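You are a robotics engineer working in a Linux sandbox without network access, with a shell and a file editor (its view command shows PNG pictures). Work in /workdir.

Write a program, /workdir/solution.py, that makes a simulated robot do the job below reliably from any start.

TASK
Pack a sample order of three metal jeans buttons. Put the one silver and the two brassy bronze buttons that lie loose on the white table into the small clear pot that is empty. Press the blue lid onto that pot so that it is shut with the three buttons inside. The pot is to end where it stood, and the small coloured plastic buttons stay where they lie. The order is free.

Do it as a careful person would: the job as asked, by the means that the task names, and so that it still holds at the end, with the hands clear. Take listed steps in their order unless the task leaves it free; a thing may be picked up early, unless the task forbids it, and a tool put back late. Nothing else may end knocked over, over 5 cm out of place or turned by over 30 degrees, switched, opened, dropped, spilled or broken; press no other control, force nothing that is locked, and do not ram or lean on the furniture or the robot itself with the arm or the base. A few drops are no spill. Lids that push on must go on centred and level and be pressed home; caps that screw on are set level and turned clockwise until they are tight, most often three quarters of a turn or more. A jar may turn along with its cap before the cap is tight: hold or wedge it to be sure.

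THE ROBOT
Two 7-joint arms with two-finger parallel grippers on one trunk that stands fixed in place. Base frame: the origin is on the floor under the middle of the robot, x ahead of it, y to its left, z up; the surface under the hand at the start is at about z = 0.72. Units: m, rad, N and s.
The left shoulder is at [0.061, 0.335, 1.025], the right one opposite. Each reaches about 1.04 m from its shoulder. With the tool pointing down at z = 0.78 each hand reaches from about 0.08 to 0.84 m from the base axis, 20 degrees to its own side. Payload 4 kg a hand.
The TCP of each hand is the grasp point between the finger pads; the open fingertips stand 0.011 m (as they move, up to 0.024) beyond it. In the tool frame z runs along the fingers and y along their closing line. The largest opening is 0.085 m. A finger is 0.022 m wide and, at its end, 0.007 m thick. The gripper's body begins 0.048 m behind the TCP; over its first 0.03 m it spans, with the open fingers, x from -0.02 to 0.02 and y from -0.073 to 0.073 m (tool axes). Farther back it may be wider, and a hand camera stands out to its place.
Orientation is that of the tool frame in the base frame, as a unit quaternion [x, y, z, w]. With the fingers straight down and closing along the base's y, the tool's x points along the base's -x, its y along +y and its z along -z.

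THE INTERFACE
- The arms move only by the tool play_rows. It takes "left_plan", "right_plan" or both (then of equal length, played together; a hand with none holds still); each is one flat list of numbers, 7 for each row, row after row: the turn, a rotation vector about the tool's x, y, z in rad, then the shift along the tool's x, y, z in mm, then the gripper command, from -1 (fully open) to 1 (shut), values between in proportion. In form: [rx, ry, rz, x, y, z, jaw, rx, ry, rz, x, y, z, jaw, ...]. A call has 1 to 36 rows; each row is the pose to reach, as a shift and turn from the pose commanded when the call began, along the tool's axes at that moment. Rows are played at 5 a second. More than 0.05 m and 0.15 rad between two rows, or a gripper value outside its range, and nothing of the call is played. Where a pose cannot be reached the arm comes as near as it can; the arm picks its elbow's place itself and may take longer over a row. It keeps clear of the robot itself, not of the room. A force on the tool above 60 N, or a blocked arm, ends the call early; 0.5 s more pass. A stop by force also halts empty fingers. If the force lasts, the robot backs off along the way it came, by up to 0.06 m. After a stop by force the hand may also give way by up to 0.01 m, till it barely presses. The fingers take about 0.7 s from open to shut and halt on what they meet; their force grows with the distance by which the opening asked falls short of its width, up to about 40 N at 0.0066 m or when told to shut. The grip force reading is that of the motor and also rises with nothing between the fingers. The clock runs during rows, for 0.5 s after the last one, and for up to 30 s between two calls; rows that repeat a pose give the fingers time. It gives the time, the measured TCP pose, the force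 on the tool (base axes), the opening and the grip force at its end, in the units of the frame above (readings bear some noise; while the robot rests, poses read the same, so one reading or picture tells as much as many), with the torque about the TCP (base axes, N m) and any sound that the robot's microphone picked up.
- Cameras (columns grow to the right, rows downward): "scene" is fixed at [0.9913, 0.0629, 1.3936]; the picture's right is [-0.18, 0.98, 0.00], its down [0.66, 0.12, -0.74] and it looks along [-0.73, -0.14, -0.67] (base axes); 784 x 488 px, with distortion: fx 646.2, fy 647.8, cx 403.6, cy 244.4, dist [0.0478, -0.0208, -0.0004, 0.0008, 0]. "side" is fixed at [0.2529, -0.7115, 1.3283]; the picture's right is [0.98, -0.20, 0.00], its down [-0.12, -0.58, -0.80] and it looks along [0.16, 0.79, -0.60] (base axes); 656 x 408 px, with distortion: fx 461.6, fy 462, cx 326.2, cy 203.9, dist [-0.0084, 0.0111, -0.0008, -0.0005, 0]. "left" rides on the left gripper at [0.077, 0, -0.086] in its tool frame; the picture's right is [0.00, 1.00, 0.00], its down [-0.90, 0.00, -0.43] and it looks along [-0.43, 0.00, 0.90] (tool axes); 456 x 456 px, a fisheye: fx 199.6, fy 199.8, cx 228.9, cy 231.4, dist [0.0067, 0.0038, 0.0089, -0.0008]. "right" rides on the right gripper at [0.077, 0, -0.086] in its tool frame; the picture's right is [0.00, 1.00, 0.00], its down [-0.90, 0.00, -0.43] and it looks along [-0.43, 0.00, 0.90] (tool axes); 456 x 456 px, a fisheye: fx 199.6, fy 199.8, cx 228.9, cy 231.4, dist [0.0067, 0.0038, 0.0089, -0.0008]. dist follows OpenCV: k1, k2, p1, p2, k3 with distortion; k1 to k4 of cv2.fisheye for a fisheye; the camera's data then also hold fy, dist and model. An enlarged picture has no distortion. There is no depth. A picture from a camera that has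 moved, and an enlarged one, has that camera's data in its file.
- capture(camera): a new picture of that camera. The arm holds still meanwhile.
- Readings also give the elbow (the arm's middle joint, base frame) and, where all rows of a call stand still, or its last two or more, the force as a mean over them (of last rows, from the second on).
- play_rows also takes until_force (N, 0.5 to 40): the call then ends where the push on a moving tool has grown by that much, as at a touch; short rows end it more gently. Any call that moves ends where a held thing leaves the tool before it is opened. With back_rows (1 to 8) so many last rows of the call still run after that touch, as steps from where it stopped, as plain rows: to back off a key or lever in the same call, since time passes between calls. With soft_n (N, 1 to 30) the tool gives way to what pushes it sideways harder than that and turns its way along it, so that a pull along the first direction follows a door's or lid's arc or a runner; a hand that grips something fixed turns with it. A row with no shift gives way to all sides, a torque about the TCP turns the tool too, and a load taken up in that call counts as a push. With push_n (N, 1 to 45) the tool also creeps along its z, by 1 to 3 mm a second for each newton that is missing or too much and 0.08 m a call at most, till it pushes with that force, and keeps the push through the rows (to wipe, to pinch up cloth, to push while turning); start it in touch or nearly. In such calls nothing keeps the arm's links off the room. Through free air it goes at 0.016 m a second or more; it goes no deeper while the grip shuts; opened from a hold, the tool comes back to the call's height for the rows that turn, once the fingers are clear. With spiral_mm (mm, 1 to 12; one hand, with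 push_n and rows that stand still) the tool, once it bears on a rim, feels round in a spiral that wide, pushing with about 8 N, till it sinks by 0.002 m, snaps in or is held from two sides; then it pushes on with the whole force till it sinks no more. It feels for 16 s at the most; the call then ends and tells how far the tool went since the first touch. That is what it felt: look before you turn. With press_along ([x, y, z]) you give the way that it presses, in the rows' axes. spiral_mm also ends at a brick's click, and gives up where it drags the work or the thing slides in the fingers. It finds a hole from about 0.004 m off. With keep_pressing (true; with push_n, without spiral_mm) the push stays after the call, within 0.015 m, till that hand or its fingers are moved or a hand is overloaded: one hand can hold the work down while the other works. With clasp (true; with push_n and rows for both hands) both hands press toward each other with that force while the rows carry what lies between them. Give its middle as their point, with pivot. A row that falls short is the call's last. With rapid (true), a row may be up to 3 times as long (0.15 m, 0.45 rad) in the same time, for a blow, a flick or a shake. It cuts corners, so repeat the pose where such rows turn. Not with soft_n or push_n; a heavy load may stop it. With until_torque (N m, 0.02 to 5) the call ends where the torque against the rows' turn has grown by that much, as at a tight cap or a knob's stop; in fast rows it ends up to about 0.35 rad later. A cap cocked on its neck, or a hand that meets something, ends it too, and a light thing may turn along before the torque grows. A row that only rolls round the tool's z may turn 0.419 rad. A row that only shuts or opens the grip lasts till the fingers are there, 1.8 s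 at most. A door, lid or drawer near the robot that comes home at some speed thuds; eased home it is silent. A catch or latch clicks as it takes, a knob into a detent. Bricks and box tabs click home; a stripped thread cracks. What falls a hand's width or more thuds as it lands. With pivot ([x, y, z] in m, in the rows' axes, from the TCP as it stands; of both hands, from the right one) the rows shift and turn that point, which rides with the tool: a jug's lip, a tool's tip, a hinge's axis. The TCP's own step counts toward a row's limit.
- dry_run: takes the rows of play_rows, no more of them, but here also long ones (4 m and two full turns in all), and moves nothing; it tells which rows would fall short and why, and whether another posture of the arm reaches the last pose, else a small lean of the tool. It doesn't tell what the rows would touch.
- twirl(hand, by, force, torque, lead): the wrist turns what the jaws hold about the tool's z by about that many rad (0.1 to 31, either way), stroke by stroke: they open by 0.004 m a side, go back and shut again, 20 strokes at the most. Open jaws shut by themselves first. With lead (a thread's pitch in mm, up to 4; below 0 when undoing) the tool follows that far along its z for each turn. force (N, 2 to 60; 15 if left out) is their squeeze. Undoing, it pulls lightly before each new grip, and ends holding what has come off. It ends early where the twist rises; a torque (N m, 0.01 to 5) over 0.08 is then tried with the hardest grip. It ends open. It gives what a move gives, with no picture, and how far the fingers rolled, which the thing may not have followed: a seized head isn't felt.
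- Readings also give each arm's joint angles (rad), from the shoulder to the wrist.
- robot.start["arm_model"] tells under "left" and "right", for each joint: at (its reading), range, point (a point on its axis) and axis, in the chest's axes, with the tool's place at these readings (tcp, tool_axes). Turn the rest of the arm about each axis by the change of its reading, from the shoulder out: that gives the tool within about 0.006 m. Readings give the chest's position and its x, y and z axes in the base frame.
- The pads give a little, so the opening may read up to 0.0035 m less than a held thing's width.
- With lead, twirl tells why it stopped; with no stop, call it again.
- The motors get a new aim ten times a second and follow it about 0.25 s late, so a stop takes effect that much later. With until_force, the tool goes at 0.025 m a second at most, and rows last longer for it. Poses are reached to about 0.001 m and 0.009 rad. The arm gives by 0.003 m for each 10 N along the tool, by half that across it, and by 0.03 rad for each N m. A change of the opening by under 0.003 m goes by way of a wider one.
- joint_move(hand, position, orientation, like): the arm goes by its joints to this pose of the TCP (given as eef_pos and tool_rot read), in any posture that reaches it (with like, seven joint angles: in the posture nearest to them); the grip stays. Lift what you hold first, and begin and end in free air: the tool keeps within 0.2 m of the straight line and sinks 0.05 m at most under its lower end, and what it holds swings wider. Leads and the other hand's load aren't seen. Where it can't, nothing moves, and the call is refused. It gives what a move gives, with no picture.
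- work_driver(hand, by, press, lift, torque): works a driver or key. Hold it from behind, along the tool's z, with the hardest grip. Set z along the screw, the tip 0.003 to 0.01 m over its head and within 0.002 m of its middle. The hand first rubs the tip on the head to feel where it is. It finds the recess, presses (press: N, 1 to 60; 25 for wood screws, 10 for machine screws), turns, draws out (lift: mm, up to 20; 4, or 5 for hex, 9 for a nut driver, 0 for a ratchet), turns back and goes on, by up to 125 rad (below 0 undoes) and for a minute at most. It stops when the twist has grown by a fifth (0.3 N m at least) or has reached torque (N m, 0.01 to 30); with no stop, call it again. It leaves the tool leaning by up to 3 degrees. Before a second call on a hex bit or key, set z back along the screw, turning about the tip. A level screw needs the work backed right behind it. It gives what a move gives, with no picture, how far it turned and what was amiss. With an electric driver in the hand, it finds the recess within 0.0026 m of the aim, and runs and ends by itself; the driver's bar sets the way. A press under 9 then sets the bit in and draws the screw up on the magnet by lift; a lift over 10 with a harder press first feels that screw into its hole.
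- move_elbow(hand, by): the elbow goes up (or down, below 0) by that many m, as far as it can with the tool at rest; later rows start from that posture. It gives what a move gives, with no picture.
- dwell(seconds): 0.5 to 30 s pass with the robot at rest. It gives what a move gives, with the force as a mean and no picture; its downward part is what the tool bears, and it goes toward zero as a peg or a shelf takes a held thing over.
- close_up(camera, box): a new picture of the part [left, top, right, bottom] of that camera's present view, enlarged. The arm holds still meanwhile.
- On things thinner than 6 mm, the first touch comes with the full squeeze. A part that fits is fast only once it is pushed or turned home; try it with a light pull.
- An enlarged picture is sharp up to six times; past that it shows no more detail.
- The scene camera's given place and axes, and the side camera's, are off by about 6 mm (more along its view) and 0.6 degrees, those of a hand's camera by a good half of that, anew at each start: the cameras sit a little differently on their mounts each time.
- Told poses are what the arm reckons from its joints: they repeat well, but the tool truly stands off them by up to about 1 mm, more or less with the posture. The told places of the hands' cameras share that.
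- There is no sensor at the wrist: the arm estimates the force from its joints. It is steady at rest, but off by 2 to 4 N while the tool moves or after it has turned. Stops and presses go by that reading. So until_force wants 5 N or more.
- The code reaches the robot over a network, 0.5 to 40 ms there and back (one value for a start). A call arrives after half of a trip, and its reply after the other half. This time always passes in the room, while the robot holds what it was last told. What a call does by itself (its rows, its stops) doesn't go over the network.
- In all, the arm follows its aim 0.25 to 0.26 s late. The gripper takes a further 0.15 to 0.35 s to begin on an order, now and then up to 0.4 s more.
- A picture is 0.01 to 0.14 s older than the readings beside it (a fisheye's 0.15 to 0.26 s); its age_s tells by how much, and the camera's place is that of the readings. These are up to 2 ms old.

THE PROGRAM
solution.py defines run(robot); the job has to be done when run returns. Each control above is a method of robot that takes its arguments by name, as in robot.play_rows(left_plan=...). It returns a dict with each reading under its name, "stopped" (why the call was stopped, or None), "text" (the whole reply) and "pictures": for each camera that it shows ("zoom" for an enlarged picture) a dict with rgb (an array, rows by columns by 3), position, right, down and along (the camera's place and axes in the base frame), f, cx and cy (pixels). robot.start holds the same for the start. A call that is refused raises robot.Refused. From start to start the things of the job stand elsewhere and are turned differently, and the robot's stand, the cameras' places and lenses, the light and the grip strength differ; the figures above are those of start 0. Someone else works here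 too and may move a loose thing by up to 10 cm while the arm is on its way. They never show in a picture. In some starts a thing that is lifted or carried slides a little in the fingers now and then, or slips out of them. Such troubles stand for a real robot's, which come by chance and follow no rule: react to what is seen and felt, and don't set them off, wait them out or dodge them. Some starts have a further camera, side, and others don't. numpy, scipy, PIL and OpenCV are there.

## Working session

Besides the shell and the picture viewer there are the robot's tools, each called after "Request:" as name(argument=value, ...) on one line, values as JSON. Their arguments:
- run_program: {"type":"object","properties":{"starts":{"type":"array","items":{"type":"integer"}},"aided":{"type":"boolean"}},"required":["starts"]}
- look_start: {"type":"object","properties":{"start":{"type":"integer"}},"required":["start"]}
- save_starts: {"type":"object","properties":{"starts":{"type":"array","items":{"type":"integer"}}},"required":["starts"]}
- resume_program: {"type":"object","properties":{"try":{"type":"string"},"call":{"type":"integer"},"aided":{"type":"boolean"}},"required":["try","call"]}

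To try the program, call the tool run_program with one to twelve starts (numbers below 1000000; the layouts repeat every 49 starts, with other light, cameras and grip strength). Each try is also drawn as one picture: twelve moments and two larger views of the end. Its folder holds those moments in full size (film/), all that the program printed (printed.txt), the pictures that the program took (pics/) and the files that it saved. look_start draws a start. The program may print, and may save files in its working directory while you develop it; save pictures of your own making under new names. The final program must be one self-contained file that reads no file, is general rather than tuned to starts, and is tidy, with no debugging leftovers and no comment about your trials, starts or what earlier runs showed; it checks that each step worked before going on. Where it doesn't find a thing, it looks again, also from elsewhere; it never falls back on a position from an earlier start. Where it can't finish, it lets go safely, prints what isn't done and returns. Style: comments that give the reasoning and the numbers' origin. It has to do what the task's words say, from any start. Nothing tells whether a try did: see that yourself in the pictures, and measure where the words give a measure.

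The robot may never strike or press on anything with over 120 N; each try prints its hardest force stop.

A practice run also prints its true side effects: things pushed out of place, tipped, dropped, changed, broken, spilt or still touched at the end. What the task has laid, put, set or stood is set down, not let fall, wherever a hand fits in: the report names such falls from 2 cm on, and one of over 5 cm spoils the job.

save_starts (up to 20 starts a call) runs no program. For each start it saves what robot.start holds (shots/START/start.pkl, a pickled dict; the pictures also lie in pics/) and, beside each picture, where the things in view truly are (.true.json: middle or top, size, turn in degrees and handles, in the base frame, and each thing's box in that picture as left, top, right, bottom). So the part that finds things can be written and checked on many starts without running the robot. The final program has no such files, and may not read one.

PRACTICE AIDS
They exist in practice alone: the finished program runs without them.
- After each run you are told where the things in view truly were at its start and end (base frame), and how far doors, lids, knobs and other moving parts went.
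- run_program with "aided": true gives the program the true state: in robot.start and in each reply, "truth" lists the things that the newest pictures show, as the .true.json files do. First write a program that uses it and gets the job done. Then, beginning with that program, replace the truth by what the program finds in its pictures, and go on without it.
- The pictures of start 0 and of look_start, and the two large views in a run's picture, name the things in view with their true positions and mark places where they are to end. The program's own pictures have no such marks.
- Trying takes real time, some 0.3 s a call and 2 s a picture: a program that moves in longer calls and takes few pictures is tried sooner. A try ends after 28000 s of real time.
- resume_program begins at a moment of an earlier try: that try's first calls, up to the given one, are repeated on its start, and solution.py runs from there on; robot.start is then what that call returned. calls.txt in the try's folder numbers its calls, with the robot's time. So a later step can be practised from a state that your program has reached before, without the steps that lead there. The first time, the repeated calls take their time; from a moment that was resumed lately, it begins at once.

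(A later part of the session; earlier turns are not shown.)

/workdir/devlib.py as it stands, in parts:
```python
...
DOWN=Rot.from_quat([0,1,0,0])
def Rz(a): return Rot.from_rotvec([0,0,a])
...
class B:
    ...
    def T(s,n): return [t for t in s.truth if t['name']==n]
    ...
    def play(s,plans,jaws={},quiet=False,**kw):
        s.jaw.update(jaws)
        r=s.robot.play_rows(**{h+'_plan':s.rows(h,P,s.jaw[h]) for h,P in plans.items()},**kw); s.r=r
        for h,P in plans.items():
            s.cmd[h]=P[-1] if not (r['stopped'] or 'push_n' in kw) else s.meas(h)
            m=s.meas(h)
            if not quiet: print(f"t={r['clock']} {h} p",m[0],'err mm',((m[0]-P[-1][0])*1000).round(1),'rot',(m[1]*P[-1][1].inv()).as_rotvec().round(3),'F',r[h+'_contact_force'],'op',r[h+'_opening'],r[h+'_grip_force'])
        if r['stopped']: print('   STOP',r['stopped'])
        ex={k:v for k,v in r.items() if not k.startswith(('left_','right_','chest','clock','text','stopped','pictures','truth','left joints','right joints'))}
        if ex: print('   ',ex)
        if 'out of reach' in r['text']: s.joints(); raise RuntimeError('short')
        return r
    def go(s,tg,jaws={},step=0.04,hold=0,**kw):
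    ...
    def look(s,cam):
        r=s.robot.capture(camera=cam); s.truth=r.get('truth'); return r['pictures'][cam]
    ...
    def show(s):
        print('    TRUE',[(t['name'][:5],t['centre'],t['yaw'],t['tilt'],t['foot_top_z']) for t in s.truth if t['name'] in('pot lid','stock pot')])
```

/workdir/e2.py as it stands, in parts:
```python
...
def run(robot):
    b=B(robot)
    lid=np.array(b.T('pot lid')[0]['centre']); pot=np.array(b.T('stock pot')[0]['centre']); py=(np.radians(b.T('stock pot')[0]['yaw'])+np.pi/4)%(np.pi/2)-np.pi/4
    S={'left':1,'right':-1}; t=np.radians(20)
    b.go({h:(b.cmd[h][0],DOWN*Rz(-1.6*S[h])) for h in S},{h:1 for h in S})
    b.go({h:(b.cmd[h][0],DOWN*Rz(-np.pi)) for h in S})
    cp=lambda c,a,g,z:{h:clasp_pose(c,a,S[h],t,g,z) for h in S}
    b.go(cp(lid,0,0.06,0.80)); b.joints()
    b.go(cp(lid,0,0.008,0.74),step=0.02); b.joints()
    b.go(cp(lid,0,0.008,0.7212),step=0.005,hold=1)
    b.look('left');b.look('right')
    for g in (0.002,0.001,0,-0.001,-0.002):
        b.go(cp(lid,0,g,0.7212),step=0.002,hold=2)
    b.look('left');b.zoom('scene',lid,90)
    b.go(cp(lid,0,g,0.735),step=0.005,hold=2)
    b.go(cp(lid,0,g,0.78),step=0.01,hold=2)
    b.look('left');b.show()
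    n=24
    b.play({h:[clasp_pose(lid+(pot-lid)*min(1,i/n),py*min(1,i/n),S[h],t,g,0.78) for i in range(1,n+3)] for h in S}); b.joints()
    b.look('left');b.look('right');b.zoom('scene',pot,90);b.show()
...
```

View /workdir/v/a.png

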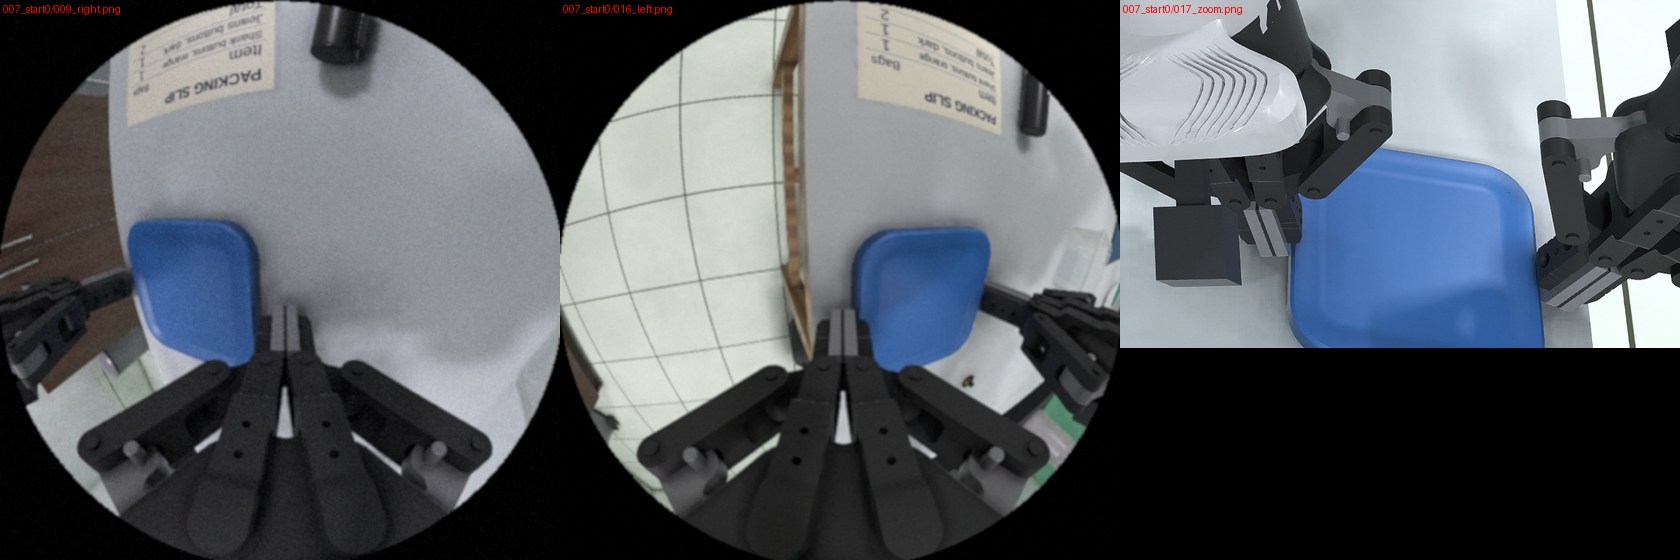

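```bash
cd /workdir; python3 - <<'E'
s=open('devlib.py').read()
a=s.index("            if not quiet:"); b=s.index("        if r['stopped']: print")
s=s[:a]+'''            if not quiet: print(h[0],m[0],'e',((m[0]-P[-1][0])*1000).round(1),'F',r[h+'_contact_force'],'op',r[h+'_opening'],end=' | ')
        if not quiet: print(r['clock'])
'''+s[b:]
s=s.replace("print('   STOP',r['stopped'])","print('   STOP',r['stopped'][:70])")
open('devlib.py','w').write(s)
s=open('e2.py').read()
s=s.replace("for g in (0.002,0.001,0,-0.001,-0.002):","for g in (0,-0.002,-0.003,-0.004,-0.005):").replace("    b.look('left');b.look('right')\n    for","    for")
s=s.replace("{h:1 for h in S})","{h:1 for h in S},quiet=True)").replace("DOWN*Rz(-np.pi)) for h in S})","DOWN*Rz(-np.pi)) for h in S},quiet=True)")
open('e2.py','w').write(s)
E
cat devlib.py e2.py > solution.py
```

```text
(no output)
```

Request:
run_program(starts=[0], aided=true)

```text
start 0: the program ran to its end; ended at 57 s after 38 calls; force stops 0; side effects: none; picture: runs/008_start0/film.png
truly, at the start (base frame, m): 20 mm jeans button middle [0.38, 0.067, 0.724], turned 15.0 degrees; stock pot middle [0.576, -0.052, 0.742], turned -18.0 degrees; 17 mm bronze jeans button middle [0.456, 0.113, 0.724], turned 33.0 degrees; 17 mm bronze jeans button middle [0.413, -0.319, 0.724], turned 109.0 degrees; folded cloth middle [0.637, -0.488, 0.722], its own corners [[0.762, -0.606, 0.721], [0.762, -0.363, 0.721], [0.696, -0.362, 0.722], [0.686, -0.614, 0.721]], 61% lying open; 13 mm shank button middle [0.75, -0.16, 0.723], turned 140.0 degrees; pot lid middle [0.57, 0.2, 0.725], turned 90.0 degrees; 14 mm shank button middle [0.84, -0.305, 0.723], turned 172.0 degrees; marker cap middle [0.715, 0.11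, 0.73], turned 80.0 degrees; big button tub middle [0.836, -0.531, 0.764], turned 88.0 degrees
truly, at the end (base frame, m): 20 mm jeans button middle [0.38, 0.067, 0.724], turned 15.0 degrees; stock pot middle [0.573, -0.049, 0.742], turned -18.0 degrees; 17 mm bronze jeans button middle [0.456, 0.113, 0.724], turned 33.0 degrees; 17 mm bronze jeans button middle [0.413, -0.319, 0.724], turned 109.0 degrees; pot lid middle [0.573, -0.049, 0.764], turned 71.0 degrees; 13 mm shank button middle [0.75, -0.16, 0.723], turned 140.0 degrees; marker cap middle [0.715, 0.11, 0.73], turned 80.0 degrees; marker pen middle [0.764, 0.103, 0.729], turned 80.0 degrees; folded cloth middle [0.637, -0.488, 0.722], its own corners [[0.762, -0.606, 0.721], [0.762, -0.363, 0.721], [0.696, -0.362, 0.722], [0.686, -0.614, 0.721]], 61% lying open; packing slip middle [0.72, 0.195, 0.72], its own corners [[0.757, 0.143, 0.72], [0.757, 0.247, 0.72], [0.683, 0.247, 0.72], [0.683, 0.143, 0.72]], 100% lying open; sorting pot middle [0.855, 0.025, 0.742], turned 84.0 degrees; digital scale middle [0.915, -0.15, 0.729], turned 86.0 degrees; 14 mm shank button middle [0.84, -0.305, 0.723], turned 172.0 degrees; ink pad middle [0.85, 0.195, 0.728], turned 90.0 degrees; big tub lid middle [0.355, -0.7, 0.725], turned 90.0 degrees; sorting pot middle [0.975, 0.015, 0.742], turned 98.0 degrees
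] [0.349, -0.325, 1.3298]
    TRUE [('stock', [0.576, -0.052, 0.742], -18.0, 0, [0.72, 0.765]), ('pot l', [0.576, -0.051, 0.783], 72.0, 1, [0.778, 0.788])]
l [0.5952 0.0079 0.7927] e [0.8 3.2 0.2] F [3.8, 5.6, -2.0] op 0.0 | r [ 0.5565 -0.1103  0.7928] e [-1.1 -1.6  0.3] F [-1.1, -3.7, 8.6] op 0.0 | 30.5
l [0.596  0.0077 0.7884] e [ 1.6  3.  -0.1] F [3.6, 5.5, -1.9] op 0.0 | r [ 0.5572 -0.1102  0.7916] e [-0.4 -1.5  3.1] F [-1.5, -3.9, 12.2] op 0.0 | 31.8
l [0.5963 0.008  0.7865] e [1.9 3.3 0. ] F [3.9, 6.1, -2.6] op 0.0 | r [ 0.5578 -0.1102  0.7898] e [ 0.2 -1.5  3.3] F [-1.1, -3.4, 13.4] op 0.0 | 32.9
l [0.5968 0.0082 0.7858] e [2.4 3.5 1.3] F [3.3, 6.4, -1.4] op 0.0 | r [ 0.5578 -0.1106  0.7886] e [ 0.2 -1.9  4.1] F [-1.6, -3.3, 14.7] op 0.0 | 34.0
l [0.5969 0.0081 0.7855] e [2.5 3.4 3. ] F [4.0, 7.1, 0.3] op 0.0 | r [ 0.5581 -0.1107  0.7884] e [ 0.5 -2.   5.9] F [-3.0, -3.4, 16.5] op 0.0 | 35.2
l [0.597  0.0077 0.785 ] e [2.6 3.  4.5] F [3.3, 6.7, 1.3] op 0.0 | r [ 0.5579 -0.1111  0.7854] e [ 0.3 -2.4  4.9] F [-0.4, -2.7, 11.0] op 0.0 | 36.3
    TRUE [('stock', [0.577, -0.051, 0.742], -18.0, 0, [0.72, 0.765]), ('pot l', [0.577, -0.051, 0.765], 72.0, 1, [0.759, 0.77])]
l [0.6009 0.0242 0.7804] e [ 0.3  0.5 -0.1] F [3.2, 2.0, -2.3] op 0.0 | r [ 0.5519 -0.1285  0.7812] e [ 0.5 -0.8  0.7] F [-0.5, 1.8, 6.7] op 0.0 | 38.6
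    {'heard': 'snap'}
    TRUE [('stock', [0.577, -0.051, 0.742], -18.0, 0, [0.72, 0.765]), ('pot l', [0.577, -0.051, 0.764], 72.0, 0, [0.759, 0.768])]
l [0.6084 0.0477 0.8442] e [ 0.1  0.2 -0.3] F [3.1, 2.9, -2.2] op 0.0 | r [ 0.5437 -0.1513  0.8441] e [ 0.   0.2 -0.4] F [0.1, 1.7, 8.2] op 0.0 | 40.3
r [ 0.45   -0.3509  0.8998] e [ 0.  -0.9 -0.2] F [-0.2, 1.8, 7.9] op 0.0 | 42.2
l [ 0.576  -0.0518  0.7998] e [ 0.   0.2 -0.2] F [2.8, 3.1, -3.1] op 0.0 | 43.6
l [ 0.5758 -0.052   0.7915] e [-0.2  0.  11.5] F [0.4, 0.7, 1.9] op 0.0 | 46.9
   STOP stopped in row 13 (left hand): the force on the tool changed by as muc
l [ 0.5767 -0.0524  0.7913] e [ 0.9 -0.4 -0.2] F [-1.3, 1.6, 9.5] op 0.0 | 49.2
l [ 0.578  -0.0534  0.7908] e [ 1.3 -1.  -0.5] F [-3.4, 2.8, 20.0] op 0.0 | 51.5
l [ 0.5795 -0.0545  0.7905] e [ 1.5 -1.1 -0.3] F [-5.2, 3.7, 29.8] op 0.0 | 53.8
l [ 0.581  -0.0555  0.7904] e [ 1.5 -1.  -0.1] F [-5.7, 4.5, 39.9] op 0.0 | 56.1
l [ 0.5722 -0.0498  0.821 ] e [ -3.8   2.2 -29. ] F [0.2, -0.9, 1.0] op 0.0 | 57.2
    TRUE [('stock', [0.573, -0.049, 0.742], -18.0, 0, [0.72, 0.765]), ('pot l', [0.573, -0.049, 0.764], 71.0, 0, [0.759, 0.768])]
```

```bash
cd /workdir; d=$(ls -d runs/* | tail -1); cut -c1-220 $d/printed.txt | head -24
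```

```text
l [0.5698 0.3248 0.8245] e [-0.2  0.2  0. ] F [3.7, 2.3, -2.4] op 0.0 | r [0.5697 0.0743 0.824 ] e [-0.3 -1.1 -0.5] F [-0.6, 1.3, 6.2] op 0.0 | 9.1
    left [-0.213, 0.761, -0.03, 1.562, -0.403, 0.929, 0.449] [0.342, 0.3971, 1.3302]
    right [0.365, 0.927, -0.332, 1.248, -0.04, 0.81, -0.515] [0.375, -0.2161, 1.2792]
l [0.5698 0.2732 0.7648] e [-0.2  0.6  0.3] F [3.7, 0.8, -2.0] op 0.0 | r [0.5697 0.1274 0.7644] e [-0.3  0.  -0.1] F [0.2, -0.2, 5.8] op 0.0 | 11.2
    left [-0.134, 0.855, -0.061, 1.618, -0.443, 0.754, 0.428] [0.374, 0.3779, 1.3009]
    right [0.468, 1.068, -0.298, 1.138, -0.035, 0.757, -0.562] [0.3911, -0.169, 1.229]
l [0.5703 0.2725 0.7458] e [ 0.3 -0.1  0.1] F [2.7, 1.8, -1.3] op 0.0 | r [0.5698 0.1277 0.7455] e [-0.2  0.3 -0.2] F [0.1, -0.1, 9.1] op 0.0 | 12.7
l [0.5705 0.265  0.7458] e [0.5 0.4 0.1] F [2.8, 1.7, -1.4] op 0.0 | r [0.5695 0.1351 0.7458] e [-0.5 -0.3  0.1] F [0.2, 0.5, 7.4] op 0.0 | 14.6
l [0.5704 0.2629 0.7459] e [0.4 0.3 0.2] F [2.7, 2.2, -1.9] op 0.0 | r [0.5699 0.1371 0.7464] e [-0.1 -0.3  0.7] F [0.8, 0.9, 8.0] op 0.0 | 15.9
l [0.5706 0.2627 0.7458] e [0.6 1.1 0.1] F [2.5, 4.2, -1.9] op 0.0 | r [0.5699 0.1374 0.7463] e [-0.1 -1.   0.6] F [0.9, -1.1, 7.7] op 0.0 | 17.1
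l [0.5703 0.2624 0.7459] e [0.3 1.8 0.2] F [3.0, 6.0, -1.7] op 0.0 | r [0.5705 0.1377 0.7465] e [ 0.5 -1.7  0.8] F [0.8, -3.3, 8.3] op 0.0 | 18.2
l [0.5703 0.2626 0.7459] e [0.3 3.  0.2] F [3.1, 6.9, -1.9] op 0.0 | r [0.5707 0.1379 0.7465] e [ 0.7 -2.5  0.8] F [0.8, -3.0, 9.0] op 0.0 | 19.3
l [0.5704 0.2625 0.7598] e [0.4 2.9 0.3] F [3.4, 6.6, -3.2] op 0.0 | r [0.5703 0.1376 0.7593] e [ 0.3 -2.8 -0.2] F [-0.4, -3.4, 6.8] op 0.0 | 20.9
l [0.571  0.2625 0.8046] e [1.  2.9 0.1] F [2.1, 6.6, -2.3] op 0.0 | r [0.57   0.1382 0.8047] e [ 0.  -2.2  0.2] F [-0.4, -4.4, 5.8] op 0.0 | 22.8
    TRUE [('stock', [0.576, -0.052, 0.742], -18.0, 0, [0.72, 0.765]), ('pot l', [0.571, 0.201, 0.783], 90.0, 0, [0.778, 0.788])]
l [0.5957 0.008  0.8045] e [1.3 3.3 0. ] F [3.4, 5.9, -2.3] op 0.0 | r [ 0.5567 -0.1099  0.8048] e [-0.9 -1.2  0.3] F [-1.1, -2.1, 7.6] op 0.0 | 28.5
    left [0.342, 0.963, -0.061, 1.18, -0.351, 1.004, 0.127] [0.3869, 0.2192, 1.265]
    right [0.038, 0.764, -0.335, 1.714, -0.119, 0.506, -0.475] [0.349, -0.325, 1.3298]
    TRUE [('stock', [0.576, -0.052, 0.742], -18.0, 0, [0.72, 0.765]), ('pot l', [0.576, -0.051, 0.783], 72.0, 1, [0.778, 0.788])]
l [0.5952 0.0079 0.7927] e [0.8 3.2 0.2] F [3.8, 5.6, -2.0] op 0.0 | r [ 0.5565 -0.1103  0.7928] e [-1.1 -1.6  0.3] F [-1.1, -3.7, 8.6] op 0.0 | 30.5
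l [0.596  0.0077 0.7884] e [ 1.6  3.  -0.1] F [3.6, 5.5, -1.9] op 0.0 | r [ 0.5572 -0.1102  0.7916] e [-0.4 -1.5  3.1] F [-1.5, -3.9, 12.2] op 0.0 | 31.8
l [0.5963 0.008  0.7865] e [1.9 3.3 0. ] F [3.9, 6.1, -2.6] op 0.0 | r [ 0.5578 -0.1102  0.7898] e [ 0.2 -1.5  3.3] F [-1.1, -3.4, 13.4] op 0.0 | 32.9
l [0.5968 0.0082 0.7858] e [2.4 3.5 1.3] F [3.3, 6.4, -1.4] op 0.0 | r [ 0.5578 -0.1106  0.7886] e [ 0.2 -1.9  4.1] F [-1.6, -3.3, 14.7] op 0.0 | 34.0
l [0.5969 0.0081 0.7855] e [2.5 3.4 3. ] F [4.0, 7.1, 0.3] op 0.0 | r [ 0.5581 -0.1107  0.7884] e [ 0.5 -2.   5.9] F [-3.0, -3.4, 16.5] op 0.0 | 35.2
```

```bash
cd /workdir; cat > e3.py <<'E'
EZ=np.array([0,0,1.])
def clasp_pose(c,ang,side,gap,tl=Rot.identity(),tilt=np.radians(20)):
    # c: middle of lid's foot
    f=np.array([np.cos(ang),np.sin(ang),0]); u=np.cross(EZ,f)*side
    z=-np.sin(tilt)*u-np.cos(tilt)*EZ; R=Rot.from_matrix(np.c_[f,np.cross(z,f),z])
    return np.array(c)+tl.apply(u*(0.0623+gap)+EZ*0.0257),tl*R
def run(robot):
    import os
    b=B(robot)
    try: k=int(open('/tmp/cnt').read())
    except Exception as e: print(e); k=0
    try: open('/tmp/cnt','w').write(str(k+1))
    except Exception as e: print(e)
    off=[(0,0,0),(2,0,0),(0,2,0),(3,3,0),(0,0,3),(0,5,0)][k%6]
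    print('OFF',k,off)
    lid=np.array(b.T('pot lid')[0]['centre']); pot=np.array(b.T('stock pot')[0]['centre']); py=(np.radians(b.T('stock pot')[0]['yaw'])+np.pi/4)%(np.pi/2)-np.pi/4
    S={'left':1,'right':-1}; q=dict(quiet=True)
    b.go({h:(b.cmd[h][0],DOWN*Rz(-1.6*S[h])) for h in S},{h:1 for h in S},**q)
    b.go({h:(b.cmd[h][0],DOWN*Rz(-np.pi)) for h in S},**q)
    cp=lambda c,a,g,z:{h:clasp_pose([c[0],c[1],z],a,S[h],g) for h in S}
    b.go(cp(lid,0,0.06,0.80),**q)
    b.go(cp(lid,0,0.008,0.74),step=0.02,**q)
    b.go(cp(lid,0,0.008,0.72),step=0.005,**q); g=-0.004
    b.go(cp(lid,0,g,0.72),step=0.002,**q)
    b.go(cp(lid,0,g,0.78),step=0.01,**q)
    n=16; tg=pot+Rz(py).apply([off[0]/1000,off[1]/1000,0]); ty=py+np.radians(off[2])
    b.play({h:[clasp_pose(np.r_[(lid+(tg-lid)*min(1,i/n))[:2],0.78],ty*min(1,i/n),S[h],g) for i in range(1,n+3)] for h in S})
    b.look('left');b.show()
    b.go(cp(tg,ty,g,0.762),step=0.002,hold=2)
    b.go(cp(tg,ty,0.01,0.762),step=0.002,**q)
    b.go(cp(tg,ty,0.04,0.82),**q)
    b.look('left');b.show()
    b.go({'right':([0.45,-0.35,0.9],DOWN*Rz(-np.pi))},**q)
    b.go({'left':([tg[0],tg[1],0.805],DOWN*Rz(-np.pi))},**q)
    b.go({'left':([tg[0],tg[1],0.78],None)},step=0.001,until_force=5)
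    z=b.cmd['left'][0][2]
    for d in (0.002,0.005,0.009,0.013):
        b.go({'left':([tg[0],tg[1],z-d],None)},hold=3,step=0.002)
    b.go({'left':([pot[0],pot[1],0.85],None)},**q)
    b.look('left');b.show()
E
cat devlib.py e3.py > solution.py; echo 0 > /tmp/cnt; chmod 666 /tmp/cnt
```

```text
(no output)
```

Request:
run_program(starts=[0,49,98,147,196,245], aided=true)

```text
start 0: the program ran to its end; ended at 41 s after 22 calls; force stops 0; side effects: none; picture: runs/009_start0/film.png
truly, at the start (base frame, m): 20 mm jeans button middle [0.38, 0.067, 0.724], turned 15.0 degrees; stock pot middle [0.576, -0.052, 0.742], turned -18.0 degrees; 17 mm bronze jeans button middle [0.456, 0.113, 0.724], turned 33.0 degrees; 17 mm bronze jeans button middle [0.413, -0.319, 0.724], turned 109.0 degrees; folded cloth middle [0.637, -0.488, 0.722], its own corners [[0.762, -0.606, 0.721], [0.762, -0.363, 0.721], [0.696, -0.362, 0.722], [0.686, -0.614, 0.721]], 61% lying open; 13 mm shank button middle [0.75, -0.16, 0.723], turned 140.0 degrees; pot lid middle [0.57, 0.2, 0.725], turned 90.0 degrees; 14 mm shank button middle [0.84, -0.305, 0.723], turned 172.0 degrees; marker cap middle [0.715, 0.11, 0.73], turned 80.0 degrees; big button tub middle [0.836, -0.531, 0.764], turned 88.0 degrees
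truly, at the end (base frame, m): 20 mm jeans button middle [0.38, 0.067, 0.724], turned 15.0 degrees; stock pot middle [0.577, -0.054, 0.742], turned -18.0 degrees; 17 mm bronze jeans button middle [0.456, 0.113, 0.724], turned 33.0 degrees; 17 mm bronze jeans button middle [0.413, -0.319, 0.724], turned 109.0 degrees; pot lid middle [0.576, -0.054, 0.77], turned 75.0 degrees; 13 mm shank button middle [0.75, -0.16, 0.723], turned 140.0 degrees; marker cap middle [0.715, 0.11, 0.73], turned 80.0 degrees; marker pen middle [0.764, 0.103, 0.729], turned 80.0 degrees; folded cloth middle [0.637, -0.488, 0.722], its own corners [[0.762, -0.606, 0.721], [0.762, -0.363, 0.721], [0.696, -0.362, 0.722], [0.686, -0.614, 0.721]], 61% lying open; sorting pot middle [0.855, 0.025, 0.742], turned 84.0 degrees; packing slip middle [0.72, 0.195, 0.72], its own corners [[0.757, 0.143, 0.72], [0.757, 0.247, 0.72], [0.683, 0.247, 0.72], [0.683, 0.143, 0.72]], 100% lying open; digital scale middle [0.915, -0.15, 0.729], turned 86.0 degrees; 14 mm shank button middle [0.84, -0.305, 0.723], turned 172.0 degrees; ink pad middle [0.85, 0.195, 0.728], turned 90.0 degrees; big tub lid middle [0.355, -0.7, 0.725], turned 90.0 degrees; sorting pot middle [0.975, 0.015, 0.742], turned 98.0 degrees
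OFF 4 (0, 0, 3)
l [0.5921 0.008  0.8052] e [ 1.   3.7 -0.5] F [4.5, 7.5, -3.4] op 0.0 | r [ 0.5599 -0.1121  0.8045] e [-1.  -3.8 -1.2] F [-1.4, -3.9, 8.3] op 0.0 | 20.5
    TRUE [('stock', [0.576, -0.052, 0.742], -18.0, 0, [0.72, 0.765]), ('pot l', [0.576, -0.052, 0.783], 75.0, 0, [0.778, 0.788])]
l [0.5935 0.0084 0.7912] e [2.4 4.1 3.5] F [3.7, 8.3, 2.2] op 0.0 | r [ 0.5615 -0.112   0.79  ] e [ 0.6 -3.7  2.3] F [-1.7, -4.4, 13.2] op 0.0 | 23.4
    TRUE [('stock', [0.576, -0.052, 0.742], -18.0, 0, [0.72, 0.765]), ('pot l', [0.576, -0.052, 0.77], 75.0, 0, [0.765, 0.774])]
l [ 0.5764 -0.0515  0.7979] e [ 0.4  0.5 17.9] F [-1.1, -0.7, 0.3] op 0.0 | 33.5
   STOP stopped in row 14 (left hand): the force on the tool changed by as muc
l [ 0.5759 -0.0516  0.7978] e [-0.1  0.4  1.9] F [-0.2, -0.3, 1.8] op 0.0 | 35.0
l [ 0.5762 -0.0523  0.7975] e [ 0.2 -0.3  4.6] F [-0.8, 0.6, 5.9] op 0.0 | 36.6
l [ 0.5768 -0.0531  0.7971] e [ 0.8 -1.1  8.2] F [-1.8, 1.2, 11.5] op 0.0 | 38.3
l [ 0.5774 -0.0536  0.797 ] e [ 1.4 -1.6 12.1] F [-2.4, 1.9, 15.2] op 0.0 | 40.0
    TRUE [('stock', [0.577, -0.054, 0.742], -18.0, 0, [0.72, 0.765]), ('pot l', [0.576, -0.054, 0.77], 75.0, 0, [0.765, 0.774])]

start 49: the program ran to its end; ended at 42 s after 22 calls; force stops 0; side effects: none; picture: runs/009_start49/film.png
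truly, at the start (base frame, m): 20 mm jeans button middle [0.38, 0.067, 0.724], turned 15.0 degrees; stock pot middle [0.576, -0.052, 0.742], turned -18.0 degrees; 17 mm bronze jeans button middle [0.456, 0.113, 0.724], turned 33.0 degrees; 17 mm bronze jeans button middle [0.413, -0.319, 0.724], turned 109.0 degrees; pot lid middle [0.57, 0.2, 0.725], turned 90.0 degrees; marker cap middle [0.715, 0.11, 0.73], turned 80.0 degrees; packing slip middle [0.72, 0.195, 0.72], its own corners [[0.757, 0.143, 0.72], [0.757, 0.247, 0.72], [0.683, 0.247, 0.72], [0.683, 0.143, 0.72]], 100% lying open; marker pen middle [0.764, 0.103, 0.729], turned 80.0 degrees
truly, at the end (base frame, m): 20 mm jeans button middle [0.38, 0.067, 0.724], turned 15.0 degrees; stock pot middle [0.577, -0.053, 0.742], turned -18.0 degrees; 17 mm bronze jeans button middle [0.456, 0.113, 0.724], turned 33.0 degrees; 17 mm bronze jeans button middle [0.413, -0.319, 0.724], turned 109.0 degrees; pot lid middle [0.578, -0.048, 0.767], turned 72.0 degrees; 13 mm shank button middle [0.75, -0.16, 0.723], turned 140.0 degrees; marker cap middle [0.715, 0.11, 0.73], turned 80.0 degrees; marker pen middle [0.764, 0.103, 0.729], turned 80.0 degrees; folded cloth middle [0.638, -0.488, 0.722], its own corners [[0.762, -0.606, 0.721], [0.762, -0.363, 0.721], [0.696, -0.362, 0.722], [0.687, -0.614, 0.721]], 61% lying open; 20 mm bronze jeans button middle [0.837, 0.015, 0.727], turned -150.0 degrees; 20 mm bronze jeans button middle [0.837, 0.036, 0.727], turned -98.0 degrees; sorting pot middle [0.855, 0.025, 0.742], turned 84.0 degrees; packing slip middle [0.72, 0.195, 0.72], its own corners [[0.757, 0.143, 0.72], [0.757, 0.247, 0.72], [0.683, 0.247, 0.72], [0.683, 0.143, 0.72]], 100% lying open; 20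 mm bronze jeans button middle [0.855, 0.025, 0.727], turned 104.0 degrees; 20 mm bronze jeans button middle [0.873, 0.036, 0.727], turned 12.0 degrees; digital scale middle [0.915, -0.15, 0.729], turned 86.0 degrees
OFF 5 (0, 5, 0)
l [0.598  0.0121 0.8054] e [ 2.4  3.9 -0.3] F [10.2, 10.2, -7.6] op 0.0 | r [ 0.5588 -0.1058  0.8053] e [-0.7 -3.1 -0.4] F [-6.3, 0.2, 6.7] op 0.0 | 21.0
    TRUE [('stock', [0.576, -0.052, 0.742], -18.0, 0, [0.72, 0.765]), ('pot l', [0.579, -0.047, 0.784], 71.0, 0, [0.779, 0.789])]
l [0.5984 0.0121 0.7906] e [2.8 3.9 2.9] F [8.7, 6.0, -2.7] op 0.0 | r [ 0.5598 -0.1059  0.7897] e [ 0.3 -3.2  2. ] F [-6.3, -1.9, 11.1] op 0.0 | 24.0
    TRUE [('stock', [0.576, -0.052, 0.742], -18.0, 0, [0.72, 0.765]), ('pot l', [0.579, -0.047, 0.769], 72.0, 7, [0.757, 0.782])]
l [ 0.5786 -0.0472  0.7984] e [ 1.1  0.  18.4] F [-0.9, 0.2, -0.1] op 0.0 | 34.2
   STOP stopped in row 13 (left hand): the force on the tool changed by as muc
l [ 0.5777 -0.047   0.7982] e [0.2 0.2 1.8] F [1.1, -0.1, 0.8] op 0.0 | 35.7
l [ 0.5776 -0.0472  0.7979] e [0.1 0.  4.5] F [1.4, -0.2, 4.8] op 0.0 | 37.2
l [ 0.5781 -0.0482  0.7977] e [ 0.6 -1.   8.3] F [-0.5, 2.2, 11.4] op 0.0 | 38.9
l [ 0.5787 -0.0488  0.7976] e [ 1.2 -1.6 12.2] F [-1.3, 1.4, 15.3] op 0.0 | 40.6
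    TRUE [('stock', [0.577, -0.053, 0.742], -18.0, 0, [0.72, 0.765]), ('pot l', [0.578, -0.048, 0.767], 72.0, 5, [0.758, 0.776])]

start 98: the program ran to its end; ended at 40 s after 22 calls; force stops 0; side effects: none; picture: runs/009_start98/film.png
truly, at the start (base frame, m): 20 mm jeans button middle [0.38, 0.067, 0.724], turned 15.0 degrees; stock pot middle [0.576, -0.052, 0.742], turned -18.0 degrees; 17 mm bronze jeans button middle [0.456, 0.113, 0.724], turned 33.0 degrees; 17 mm bronze jeans button middle [0.413, -0.319, 0.724], turned 109.0 degrees; pot lid middle [0.57, 0.2, 0.725], turned 90.0 degrees; packing slip middle [0.72, 0.195, 0.72], its own corners [[0.757, 0.143, 0.72], [0.757, 0.247, 0.72], [0.683, 0.247, 0.72], [0.683, 0.143, 0.72]], 100% lying open; marker cap middle [0.715, 0.11, 0.73], turned 80.0 degrees; marker pen middle [0.764, 0.103, 0.729], turned 80.0 degrees; 13 mm shank button middle [0.75, -0.16, 0.723], turned 140.0 degrees; folded cloth middle [0.638, -0.488, 0.722], its own corners [[0.762, -0.606, 0.721], [0.762, -0.363, 0.721], [0.696, -0.362, 0.722], [0.687, -0.614, 0.721]], 61% lying open
truly, at the end (base frame, m): 20 mm jeans button middle [0.38, 0.067, 0.724], turned 15.0 degrees; stock pot middle [0.577, -0.052, 0.742], turned -18.0 degrees; 17 mm bronze jeans button middle [0.456, 0.113, 0.724], turned 33.0 degrees; 17 mm bronze jeans button middle [0.413, -0.319, 0.724], turned 109.0 degrees; pot lid middle [0.579, -0.049, 0.769], turned 72.0 degrees; 13 mm shank button middle [0.75, -0.16, 0.723], turned 140.0 degrees; marker cap middle [0.715, 0.11, 0.73], turned 80.0 degrees; marker pen middle [0.764, 0.103, 0.729], turned 80.0 degrees; folded cloth middle [0.638, -0.488, 0.722], its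 own corners [[0.762, -0.606, 0.721], [0.762, -0.363, 0.721], [0.696, -0.362, 0.722], [0.687, -0.614, 0.721]], 61% lying open; 20 mm bronze jeans button middle [0.837, 0.015, 0.727], turned -150.0 degrees; 20 mm bronze jeans button middle [0.837, 0.036, 0.727], turned -98.0 degrees; sorting pot middle [0.855, 0.025, 0.742], turned 84.0 degrees; packing slip middle [0.72, 0.195, 0.72], its own corners [[0.757, 0.143, 0.72], [0.757, 0.247, 0.72], [0.683, 0.247, 0.72], [0.683, 0.143, 0.72]], 100% lying open; 20 mm bronze jeans button middle [0.855, 0.025, 0.727], turned 104.0 degrees; 20 mm bronze jeans button middle [0.873, 0.036, 0.727], turned 12.0 degrees; digital scale middle [0.915, -0.15, 0.729], turned 86.0 degrees
OFF 2 (0, 2, 0)
l [0.5969 0.009  0.8054] e [ 2.3  3.7 -0.3] F [4.3, 1.0, 3.6] op 0.0 | r [ 0.5581 -0.1095  0.8044] e [-0.5 -4.  -1.3] F [-1.8, -3.0, -0.6] op 0.0 | 20.5
    TRUE [('stock', [0.576, -0.052, 0.742], -18.0, 0, [0.72, 0.765]), ('pot l', [0.578, -0.05, 0.784], 72.0, 0, [0.778, 0.789])]
l [0.5973 0.0093 0.7906] e [2.7 4.  2.9] F [4.7, 2.8, 8.2] op 0.0 | r [ 0.5592 -0.1095  0.7894] e [ 0.6 -4.   1.7] F [-1.5, -3.5, 9.0] op 0.0 | 23.5
    TRUE [('stock', [0.576, -0.052, 0.742], -18.0, 0, [0.72, 0.765]), ('pot l', [0.578, -0.05, 0.769], 72.0, 6, [0.757, 0.781])]
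l [ 0.5769 -0.0507  0.7982] e [ 0.3 -0.6 18.2] F [0.5, 0.7, 1.0] op 0.0 | 32.8
   STOP stopped in row 13 (left hand): the force on the tool changed by as muc
l [ 0.5767 -0.0495  0.7981] e [0.1 0.6 1.9] F [0.8, 0.0, 2.8] op 0.0 | 34.3
l [ 0.5771 -0.0496  0.7978] e [0.5 0.5 4.6] F [-0.1, 0.9, 6.9] op 0.0 | 35.8
l [ 0.5781 -0.0503  0.7974] e [ 1.5 -0.2  8.2] F [-0.7, 1.9, 12.0] op 0.0 | 37.5
l [ 0.5786 -0.0507  0.7973] e [ 2.  -0.6 12.1] F [-1.0, 2.4, 15.5] op 0.0 | 39.2
    TRUE [('stock', [0.577, -0.052, 0.742], -18.0, 0, [0.72, 0.765]), ('pot l', [0.579, -0.049, 0.769], 72.0, 6, [0.757, 0.781])]

start 147: the program ran to its end; ended at 40 s after 22 calls; force stops 0; side effects: none; picture: runs/009_start147/film.png
truly, at the start (base frame, m): 20 mm jeans button middle [0.38, 0.067, 0.724], turned 15.0 degrees; stock pot middle [0.576, -0.052, 0.742], turned -18.0 degrees; 17 mm bronze jeans button middle [0.456, 0.113, 0.724], turned 33.0 degrees; 17 mm bronze jeans button middle [0.413, -0.319, 0.724], turned 109.0 degrees; pot lid middle [0.57, 0.2, 0.725], turned 90.0 degrees; packing slip middle [0.72, 0.195, 0.72], its own corners [[0.757, 0.143, 0.72], [0.757, 0.247, 0.72], [0.683, 0.247, 0.72], [0.683, 0.143, 0.72]], 100% lying open; marker cap middle [0.715, 0.11, 0.73], turned 80.0 degrees; marker pen middle [0.764, 0.103, 0.729], turned 80.0 degrees; 13 mm shank button middle [0.75, -0.16, 0.723], turned 140.0 degrees; folded cloth middle [0.638, -0.488, 0.722], its own corners [[0.762, -0.606, 0.721], [0.762, -0.363, 0.721], [0.696, -0.362, 0.722], [0.687, -0.614, 0.721]], 61% lying open
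truly, at the end (base frame, m): 20 mm jeans button middle [0.38, 0.067, 0.724], turned 15.0 degrees; stock pot middle [0.573, -0.052, 0.742], turned -18.0 degrees; 17 mm bronze jeans button middle [0.456, 0.113, 0.724], turned 33.0 degrees; 17 mm bronze jeans button middle [0.413, -0.319, 0.724], turned 109.0 degrees; pot lid middle [0.577, -0.053, 0.767], turned 72.0 degrees; 13 mm shank button middle [0.75, -0.16, 0.723], turned 140.0 degrees; marker cap middle [0.715, 0.11, 0.73], turned 80.0 degrees; marker pen middle [0.764, 0.103, 0.729], turned 80.0 degrees; folded cloth middle [0.638, -0.488, 0.722], its own corners [[0.762, -0.606, 0.721], [0.762, -0.363, 0.721], [0.696, -0.362, 0.722], [0.687, -0.614, 0.721]], 61% lying open; 20 mm bronze jeans button middle [0.837, 0.015, 0.727], turned -150.0 degrees; 20 mm bronze jeans button middle [0.837, 0.036, 0.727], turned -98.0 degrees; sorting pot middle [0.855, 0.025, 0.742], turned 84.0 degrees; packing slip middle [0.72, 0.195, 0.72], its own corners [[0.757, 0.143, 0.72], [0.757, 0.247, 0.72], [0.683, 0.247, 0.72], [0.683, 0.143, 0.72]], 100% lying open; 20 mm bronze jeans button middle [0.855, 0.025, 0.727], turned 104.0 degrees; 20 mm bronze jeans button middle [0.873, 0.036, 0.727], turned 12.0 degrees; digital scale middle [0.915, -0.15, 0.729], turned 86.0 degrees
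OFF 1 (2, 0, 0)
l [0.5974 0.0075 0.8051] e [ 1.5  4.7 -0.6] F [2.5, -2.1, 0.2] op 0.0 | r [ 0.5586 -0.112   0.8042] e [-1.3 -3.9 -1.5] F [-3.5, -7.2, -0.8] op 0.0 | 19.3
    TRUE [('stock', [0.576, -0.052, 0.742], -18.0, 0, [0.72, 0.765]), ('pot l', [0.578, -0.052, 0.783], 72.0, 1, [0.778, 0.789])]
l [0.5984 0.0067 0.7899] e [2.5 3.9 2.2] F [3.0, -0.5, 3.5] op 0.0 | r [ 0.5594 -0.1123  0.7878] e [-0.5 -4.2  0.1] F [-1.3, -8.5, 1.3] op 0.0 | 22.3
    TRUE [('stock', [0.575, -0.052, 0.742], -18.0, 0, [0.72, 0.765]), ('pot l', [0.578, -0.053, 0.768], 72.0, 4, [0.759, 0.776])]
l [ 0.5783 -0.0523  0.797 ] e [ 0.4  0.3 17. ] F [-1.0, 1.7, 2.3] op 0.0 | 32.1
   STOP stopped in row 11 (left hand): the force on the tool changed by as muc
l [ 0.578  -0.0524  0.7968] e [0.1 0.2 1.8] F [-0.5, 2.3, 4.1] op 0.0 | 33.6
l [ 0.5779 -0.0531  0.7966] e [-0.  -0.5  4.6] F [-1.5, 1.2, 5.9] op 0.0 | 35.2
l [ 0.5787 -0.0536  0.796 ] e [ 0.8 -1.   8. ] F [-2.0, 0.8, 14.3] op 0.0 | 36.9
l [ 0.5796 -0.0542  0.7958] e [ 1.7 -1.6 11.8] F [-1.6, 2.0, 19.6] op 0.0 | 38.6
    TRUE [('stock', [0.573, -0.052, 0.742], -18.0, 0, [0.72, 0.765]), ('pot l', [0.577, -0.053, 0.767], 72.0, 5, [0.758, 0.776])]

start 196: the program ran to its end; ended at 42 s after 22 calls; force stops 0; side effects: none; picture: runs/009_start196/film.png
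truly, at the start (base frame, m): 20 mm jeans button middle [0.38, 0.067, 0.724], turned 15.0 degrees; stock pot middle [0.576, -0.052, 0.742], turned -18.0 degrees; 17 mm bronze jeans button middle [0.456, 0.113, 0.724], turned 33.0 degrees; 17 mm bronze jeans button middle [0.413, -0.319, 0.724], turned 109.0 degrees; pot lid middle [0.57, 0.2, 0.725], turned 90.0 degrees; folded cloth middle [0.638, -0.488, 0.722], its own corners [[0.762, -0.606, 0.721], [0.762, -0.363, 0.721], [0.696, -0.362, 0.722], [0.687, -0.614, 0.721]], 61% lying open; 13 mm shank button middle [0.75, -0.16, 0.723], turned 140.0 degrees; packing slip middle [0.72, 0.195, 0.72], its own corners [[0.757, 0.143, 0.72], [0.757, 0.247, 0.72], [0.683, 0.247, 0.72], [0.683, 0.143, 0.72]], 100% lying open; marker cap middle [0.715, 0.11, 0.73], turned 80.0 degrees; 14 mm shank button middle [0.84, -0.304, 0.723], turned 172.0 degrees; marker pen middle [0.764, 0.103, 0.729], turned 80.0 degrees; big button tub middle [0.836, -0.53, 0.764], turned 89.0 degrees; 17 mm jeans button middle [0.833, -0.513, 0.728], turned -23.0 degrees
truly, at the end (base frame, m): 20 mm jeans button middle [0.38, 0.067, 0.724], turned 15.0 degrees; stock pot middle [0.575, -0.052, 0.742], turned -19.0 degrees; 17 mm bronze jeans button middle [0.456, 0.113, 0.724], turned 33.0 degrees; 17 mm bronze jeans button middle [0.413, -0.319, 0.724], turned 109.0 degrees; pot lid middle [0.575, -0.052, 0.764], turned 71.0 degrees; 13 mm shank button middle [0.75, -0.16, 0.723], turned 140.0 degrees; marker cap middle [0.715, 0.11, 0.73], turned 80.0 degrees; marker pen middle [0.764, 0.103, 0.729], turned 80.0 degrees; folded cloth middle [0.638, -0.488, 0.722], its own corners [[0.762, -0.606, 0.721], [0.762, -0.363, 0.721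], [0.696, -0.362, 0.722], [0.687, -0.614, 0.721]], 61% lying open; 20 mm bronze jeans button middle [0.837, 0.015, 0.727], turned -150.0 degrees; 20 mm bronze jeans button middle [0.837, 0.036, 0.727], turned -98.0 degrees; sorting pot middle [0.855, 0.025, 0.742], turned 84.0 degrees; packing slip middle [0.72, 0.195, 0.72], its own corners [[0.757, 0.143, 0.72], [0.757, 0.247, 0.72], [0.683, 0.247, 0.72], [0.683, 0.143, 0.72]], 100% lying open; 20 mm bronze jeans button middle [0.855, 0.025, 0.727], turned 104.0 degrees; 20 mm bronze jeans button middle [0.873, 0.036, 0.727], turned 12.0 degrees; digital scale middle [0.915, -0.15, 0.729], turned 86.0 degrees
OFF 0 (0, 0, 0)
l [0.5956 0.0074 0.8051] e [ 1.6  4.  -0.6] F [2.9, 5.4, 0.1] op 0.0 | r [ 0.5579 -0.1115  0.806 ] e [-0.1 -4.1  0.3] F [5.4, -1.4, 5.0] op 0.0 | 20.8
    TRUE [('stock', [0.576, -0.052, 0.742], -18.0, 0, [0.72, 0.765]), ('pot l', [0.576, -0.052, 0.784], 72.0, 1, [0.778, 0.789])]
l [0.5965 0.0069 0.7871] e [ 2.5  3.5 -0.6] F [2.5, 4.9, 0.8] op 0.0 | r [ 0.558  -0.1117  0.7878] e [ 0.  -4.3  0.1] F [5.9, -1.3, 7.0] op 0.0 | 23.7
    TRUE [('stock', [0.576, -0.051, 0.742], -19.0, 0, [0.72, 0.765]), ('pot l', [0.575, -0.051, 0.765], 71.0, 0, [0.76, 0.769])]
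l [ 0.5769 -0.0522  0.7938] e [ 0.9 -0.2 13.8] F [-0.5, -0.4, 0.6] op 0.0 | 34.8
   STOP stopped in row 17 (left hand): the force on the tool changed by as muc
l [ 0.5759 -0.0517  0.7937] e [-0.1  0.3  1.9] F [-0.2, -0.9, 2.3] op 0.0 | 36.3
l [ 0.576  -0.0522  0.7935] e [ 0.  -0.2  4.7] F [-0.9, 0.6, 6.7] op 0.0 | 37.8
l [ 0.577  -0.0528  0.7932] e [ 1.  -0.8  8.4] F [-1.9, 1.2, 11.5] op 0.0 | 39.5
l [ 0.5773 -0.0532  0.7923] e [ 1.3 -1.2 11.5] F [-0.8, 1.9, 15.7] op 0.0 | 41.2
    {'heard': 'snap'}
    TRUE [('stock', [0.575, -0.052, 0.742], -19.0, 0, [0.72, 0.765]), ('pot l', [0.575, -0.052, 0.764], 71.0, 0, [0.759, 0.768])]

start 245: the program ran to its end; ended at 39 s after 22 calls; force stops 0; side effects: none; picture: runs/009_start245/film.png
truly, at the start (base frame, m): 20 mm jeans button middle [0.38, 0.067, 0.724], turned 15.0 degrees; stock pot middle [0.576, -0.052, 0.742], turned -18.0 degrees; 17 mm bronze jeans button middle [0.456, 0.113, 0.724], turned 33.0 degrees; 17 mm bronze jeans button middle [0.413, -0.319, 0.724], turned 109.0 degrees; pot lid middle [0.57, 0.2, 0.725], turned 90.0 degrees; packing slip middle [0.72, 0.195, 0.72], its own corners [[0.757, 0.143, 0.72], [0.757, 0.247, 0.72], [0.683, 0.247, 0.72], [0.683, 0.143, 0.72]], 100% lying open; 13 mm shank button middle [0.75, -0.16, 0.723], turned 140.0 degrees; marker cap middle [0.715, 0.11, 0.73], turned 80.0 degrees; marker pen middle [0.764, 0.103, 0.729], turned 80.0 degrees; folded cloth middle [0.637, -0.488, 0.722], its own corners [[0.762, -0.606, 0.721], [0.762, -0.363, 0.721], [0.696, -0.362, 0.722], [0.686, -0.614, 0.721]], 61% lying open
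truly, at the end (base frame, m): 20 mm jeans button middle [0.38, 0.067, 0.724], turned 15.0 degrees; stock pot middle [0.577, -0.054, 0.742], turned -18.0 degrees; 17 mm bronze jeans button middle [0.456, 0.113, 0.724], turned 33.0 degrees; 17 mm bronze jeans button middle [0.413, -0.319, 0.724], turned 109.0 degrees; pot lid middle [0.582, -0.05, 0.769], turned 71.0 degrees; 13 mm shank button middle [0.75, -0.16, 0.723], turned 140.0 degrees; marker cap middle [0.715, 0.11, 0.73], turned 80.0 degrees; marker pen middle [0.764, 0.103, 0.729], turned 80.0 degrees; folded cloth middle [0.637, -0.488, 0.722], its own corners [[0.762, -0.606, 0.721], [0.762, -0.363, 0.721], [0.696, -0.362, 0.722], [0.686, -0.614, 0.721]], 61% lying open; 20 mm bronze jeans button middle [0.837, 0.014, 0.727], turned -150.0 degrees; 20 mm bronze jeans button middle [0.837, 0.036, 0.727], turned -98.0 degrees; sorting pot middle [0.855, 0.025, 0.742], turned 84.0 degrees; packing slip middle [0.72, 0.195, 0.72], its own corners [[0.757, 0.143, 0.72], [0.757, 0.247, 0.72], [0.683, 0.247, 0.72], [0.683, 0.143, 0.72]], 100% lying open; 20 mm bronze jeans button middle [0.855, 0.025, 0.727], turned 104.0 degrees; 20 mm bronze jeans button middle [0.873, 0.036, 0.727], turned 12.0 degrees; digital scale middle [0.915, -0.15, 0.729], turned 86.0 degrees
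OFF 3 (3, 3, 0)
l [0.5999 0.01   0.8054] e [ 2.1  4.6 -0.3] F [-0.1, 5.9, 0.3] op 0.0 | r [ 0.561  -0.1089  0.8049] e [-0.8 -3.4 -0.8] F [-1.6, -3.5, -1.0] op 0.0 | 18.8
    TRUE [('stock', [0.576, -0.052, 0.742], -18.0, 0, [0.72, 0.765]), ('pot l', [0.581, -0.049, 0.784], 72.0, 1, [0.778, 0.789])]
l [0.6009 0.0098 0.7908] e [3.1 4.4 3.1] F [-0.9, 6.5, 3.9] op 0.0 | r [ 0.5621 -0.109   0.7899] e [ 0.3 -3.5  2.2] F [-2.1, -5.2, 3.1] op 0.0 | 21.7
    TRUE [('stock', [0.576, -0.052, 0.742], -18.0, 0, [0.72, 0.765]), ('pot l', [0.581, -0.05, 0.769], 71.0, 6, [0.757, 0.782])]
l [ 0.5803 -0.0501  0.7983] e [ 0.5 -0.  18.3] F [0.0, -0.7, 1.5] op 0.0 | 31.6
   STOP stopped in row 12 (left hand): the force on the tool changed by as muc
l [ 0.5798 -0.0497  0.7982] e [0.  0.4 1.9] F [0.8, -0.7, 3.0] op 0.0 | 33.1
l [ 0.5803 -0.05    0.7979] e [0.5 0.1 4.6] F [-0.1, 0.1, 7.2] op 0.0 | 34.6
l [ 0.5807 -0.0506  0.7975] e [ 0.9 -0.5  8.2] F [-1.4, 1.0, 12.5] op 0.0 | 36.3
l [ 0.5814 -0.0512  0.7974] e [ 1.6 -1.1 12.1] F [-2.0, 1.5, 15.7] op 0.0 | 38.1
    TRUE [('stock', [0.577, -0.054, 0.742], -18.0, 0, [0.72, 0.765]), ('pot l', [0.582, -0.05, 0.769], 71.0, 6, [0.757, 0.782])]
```

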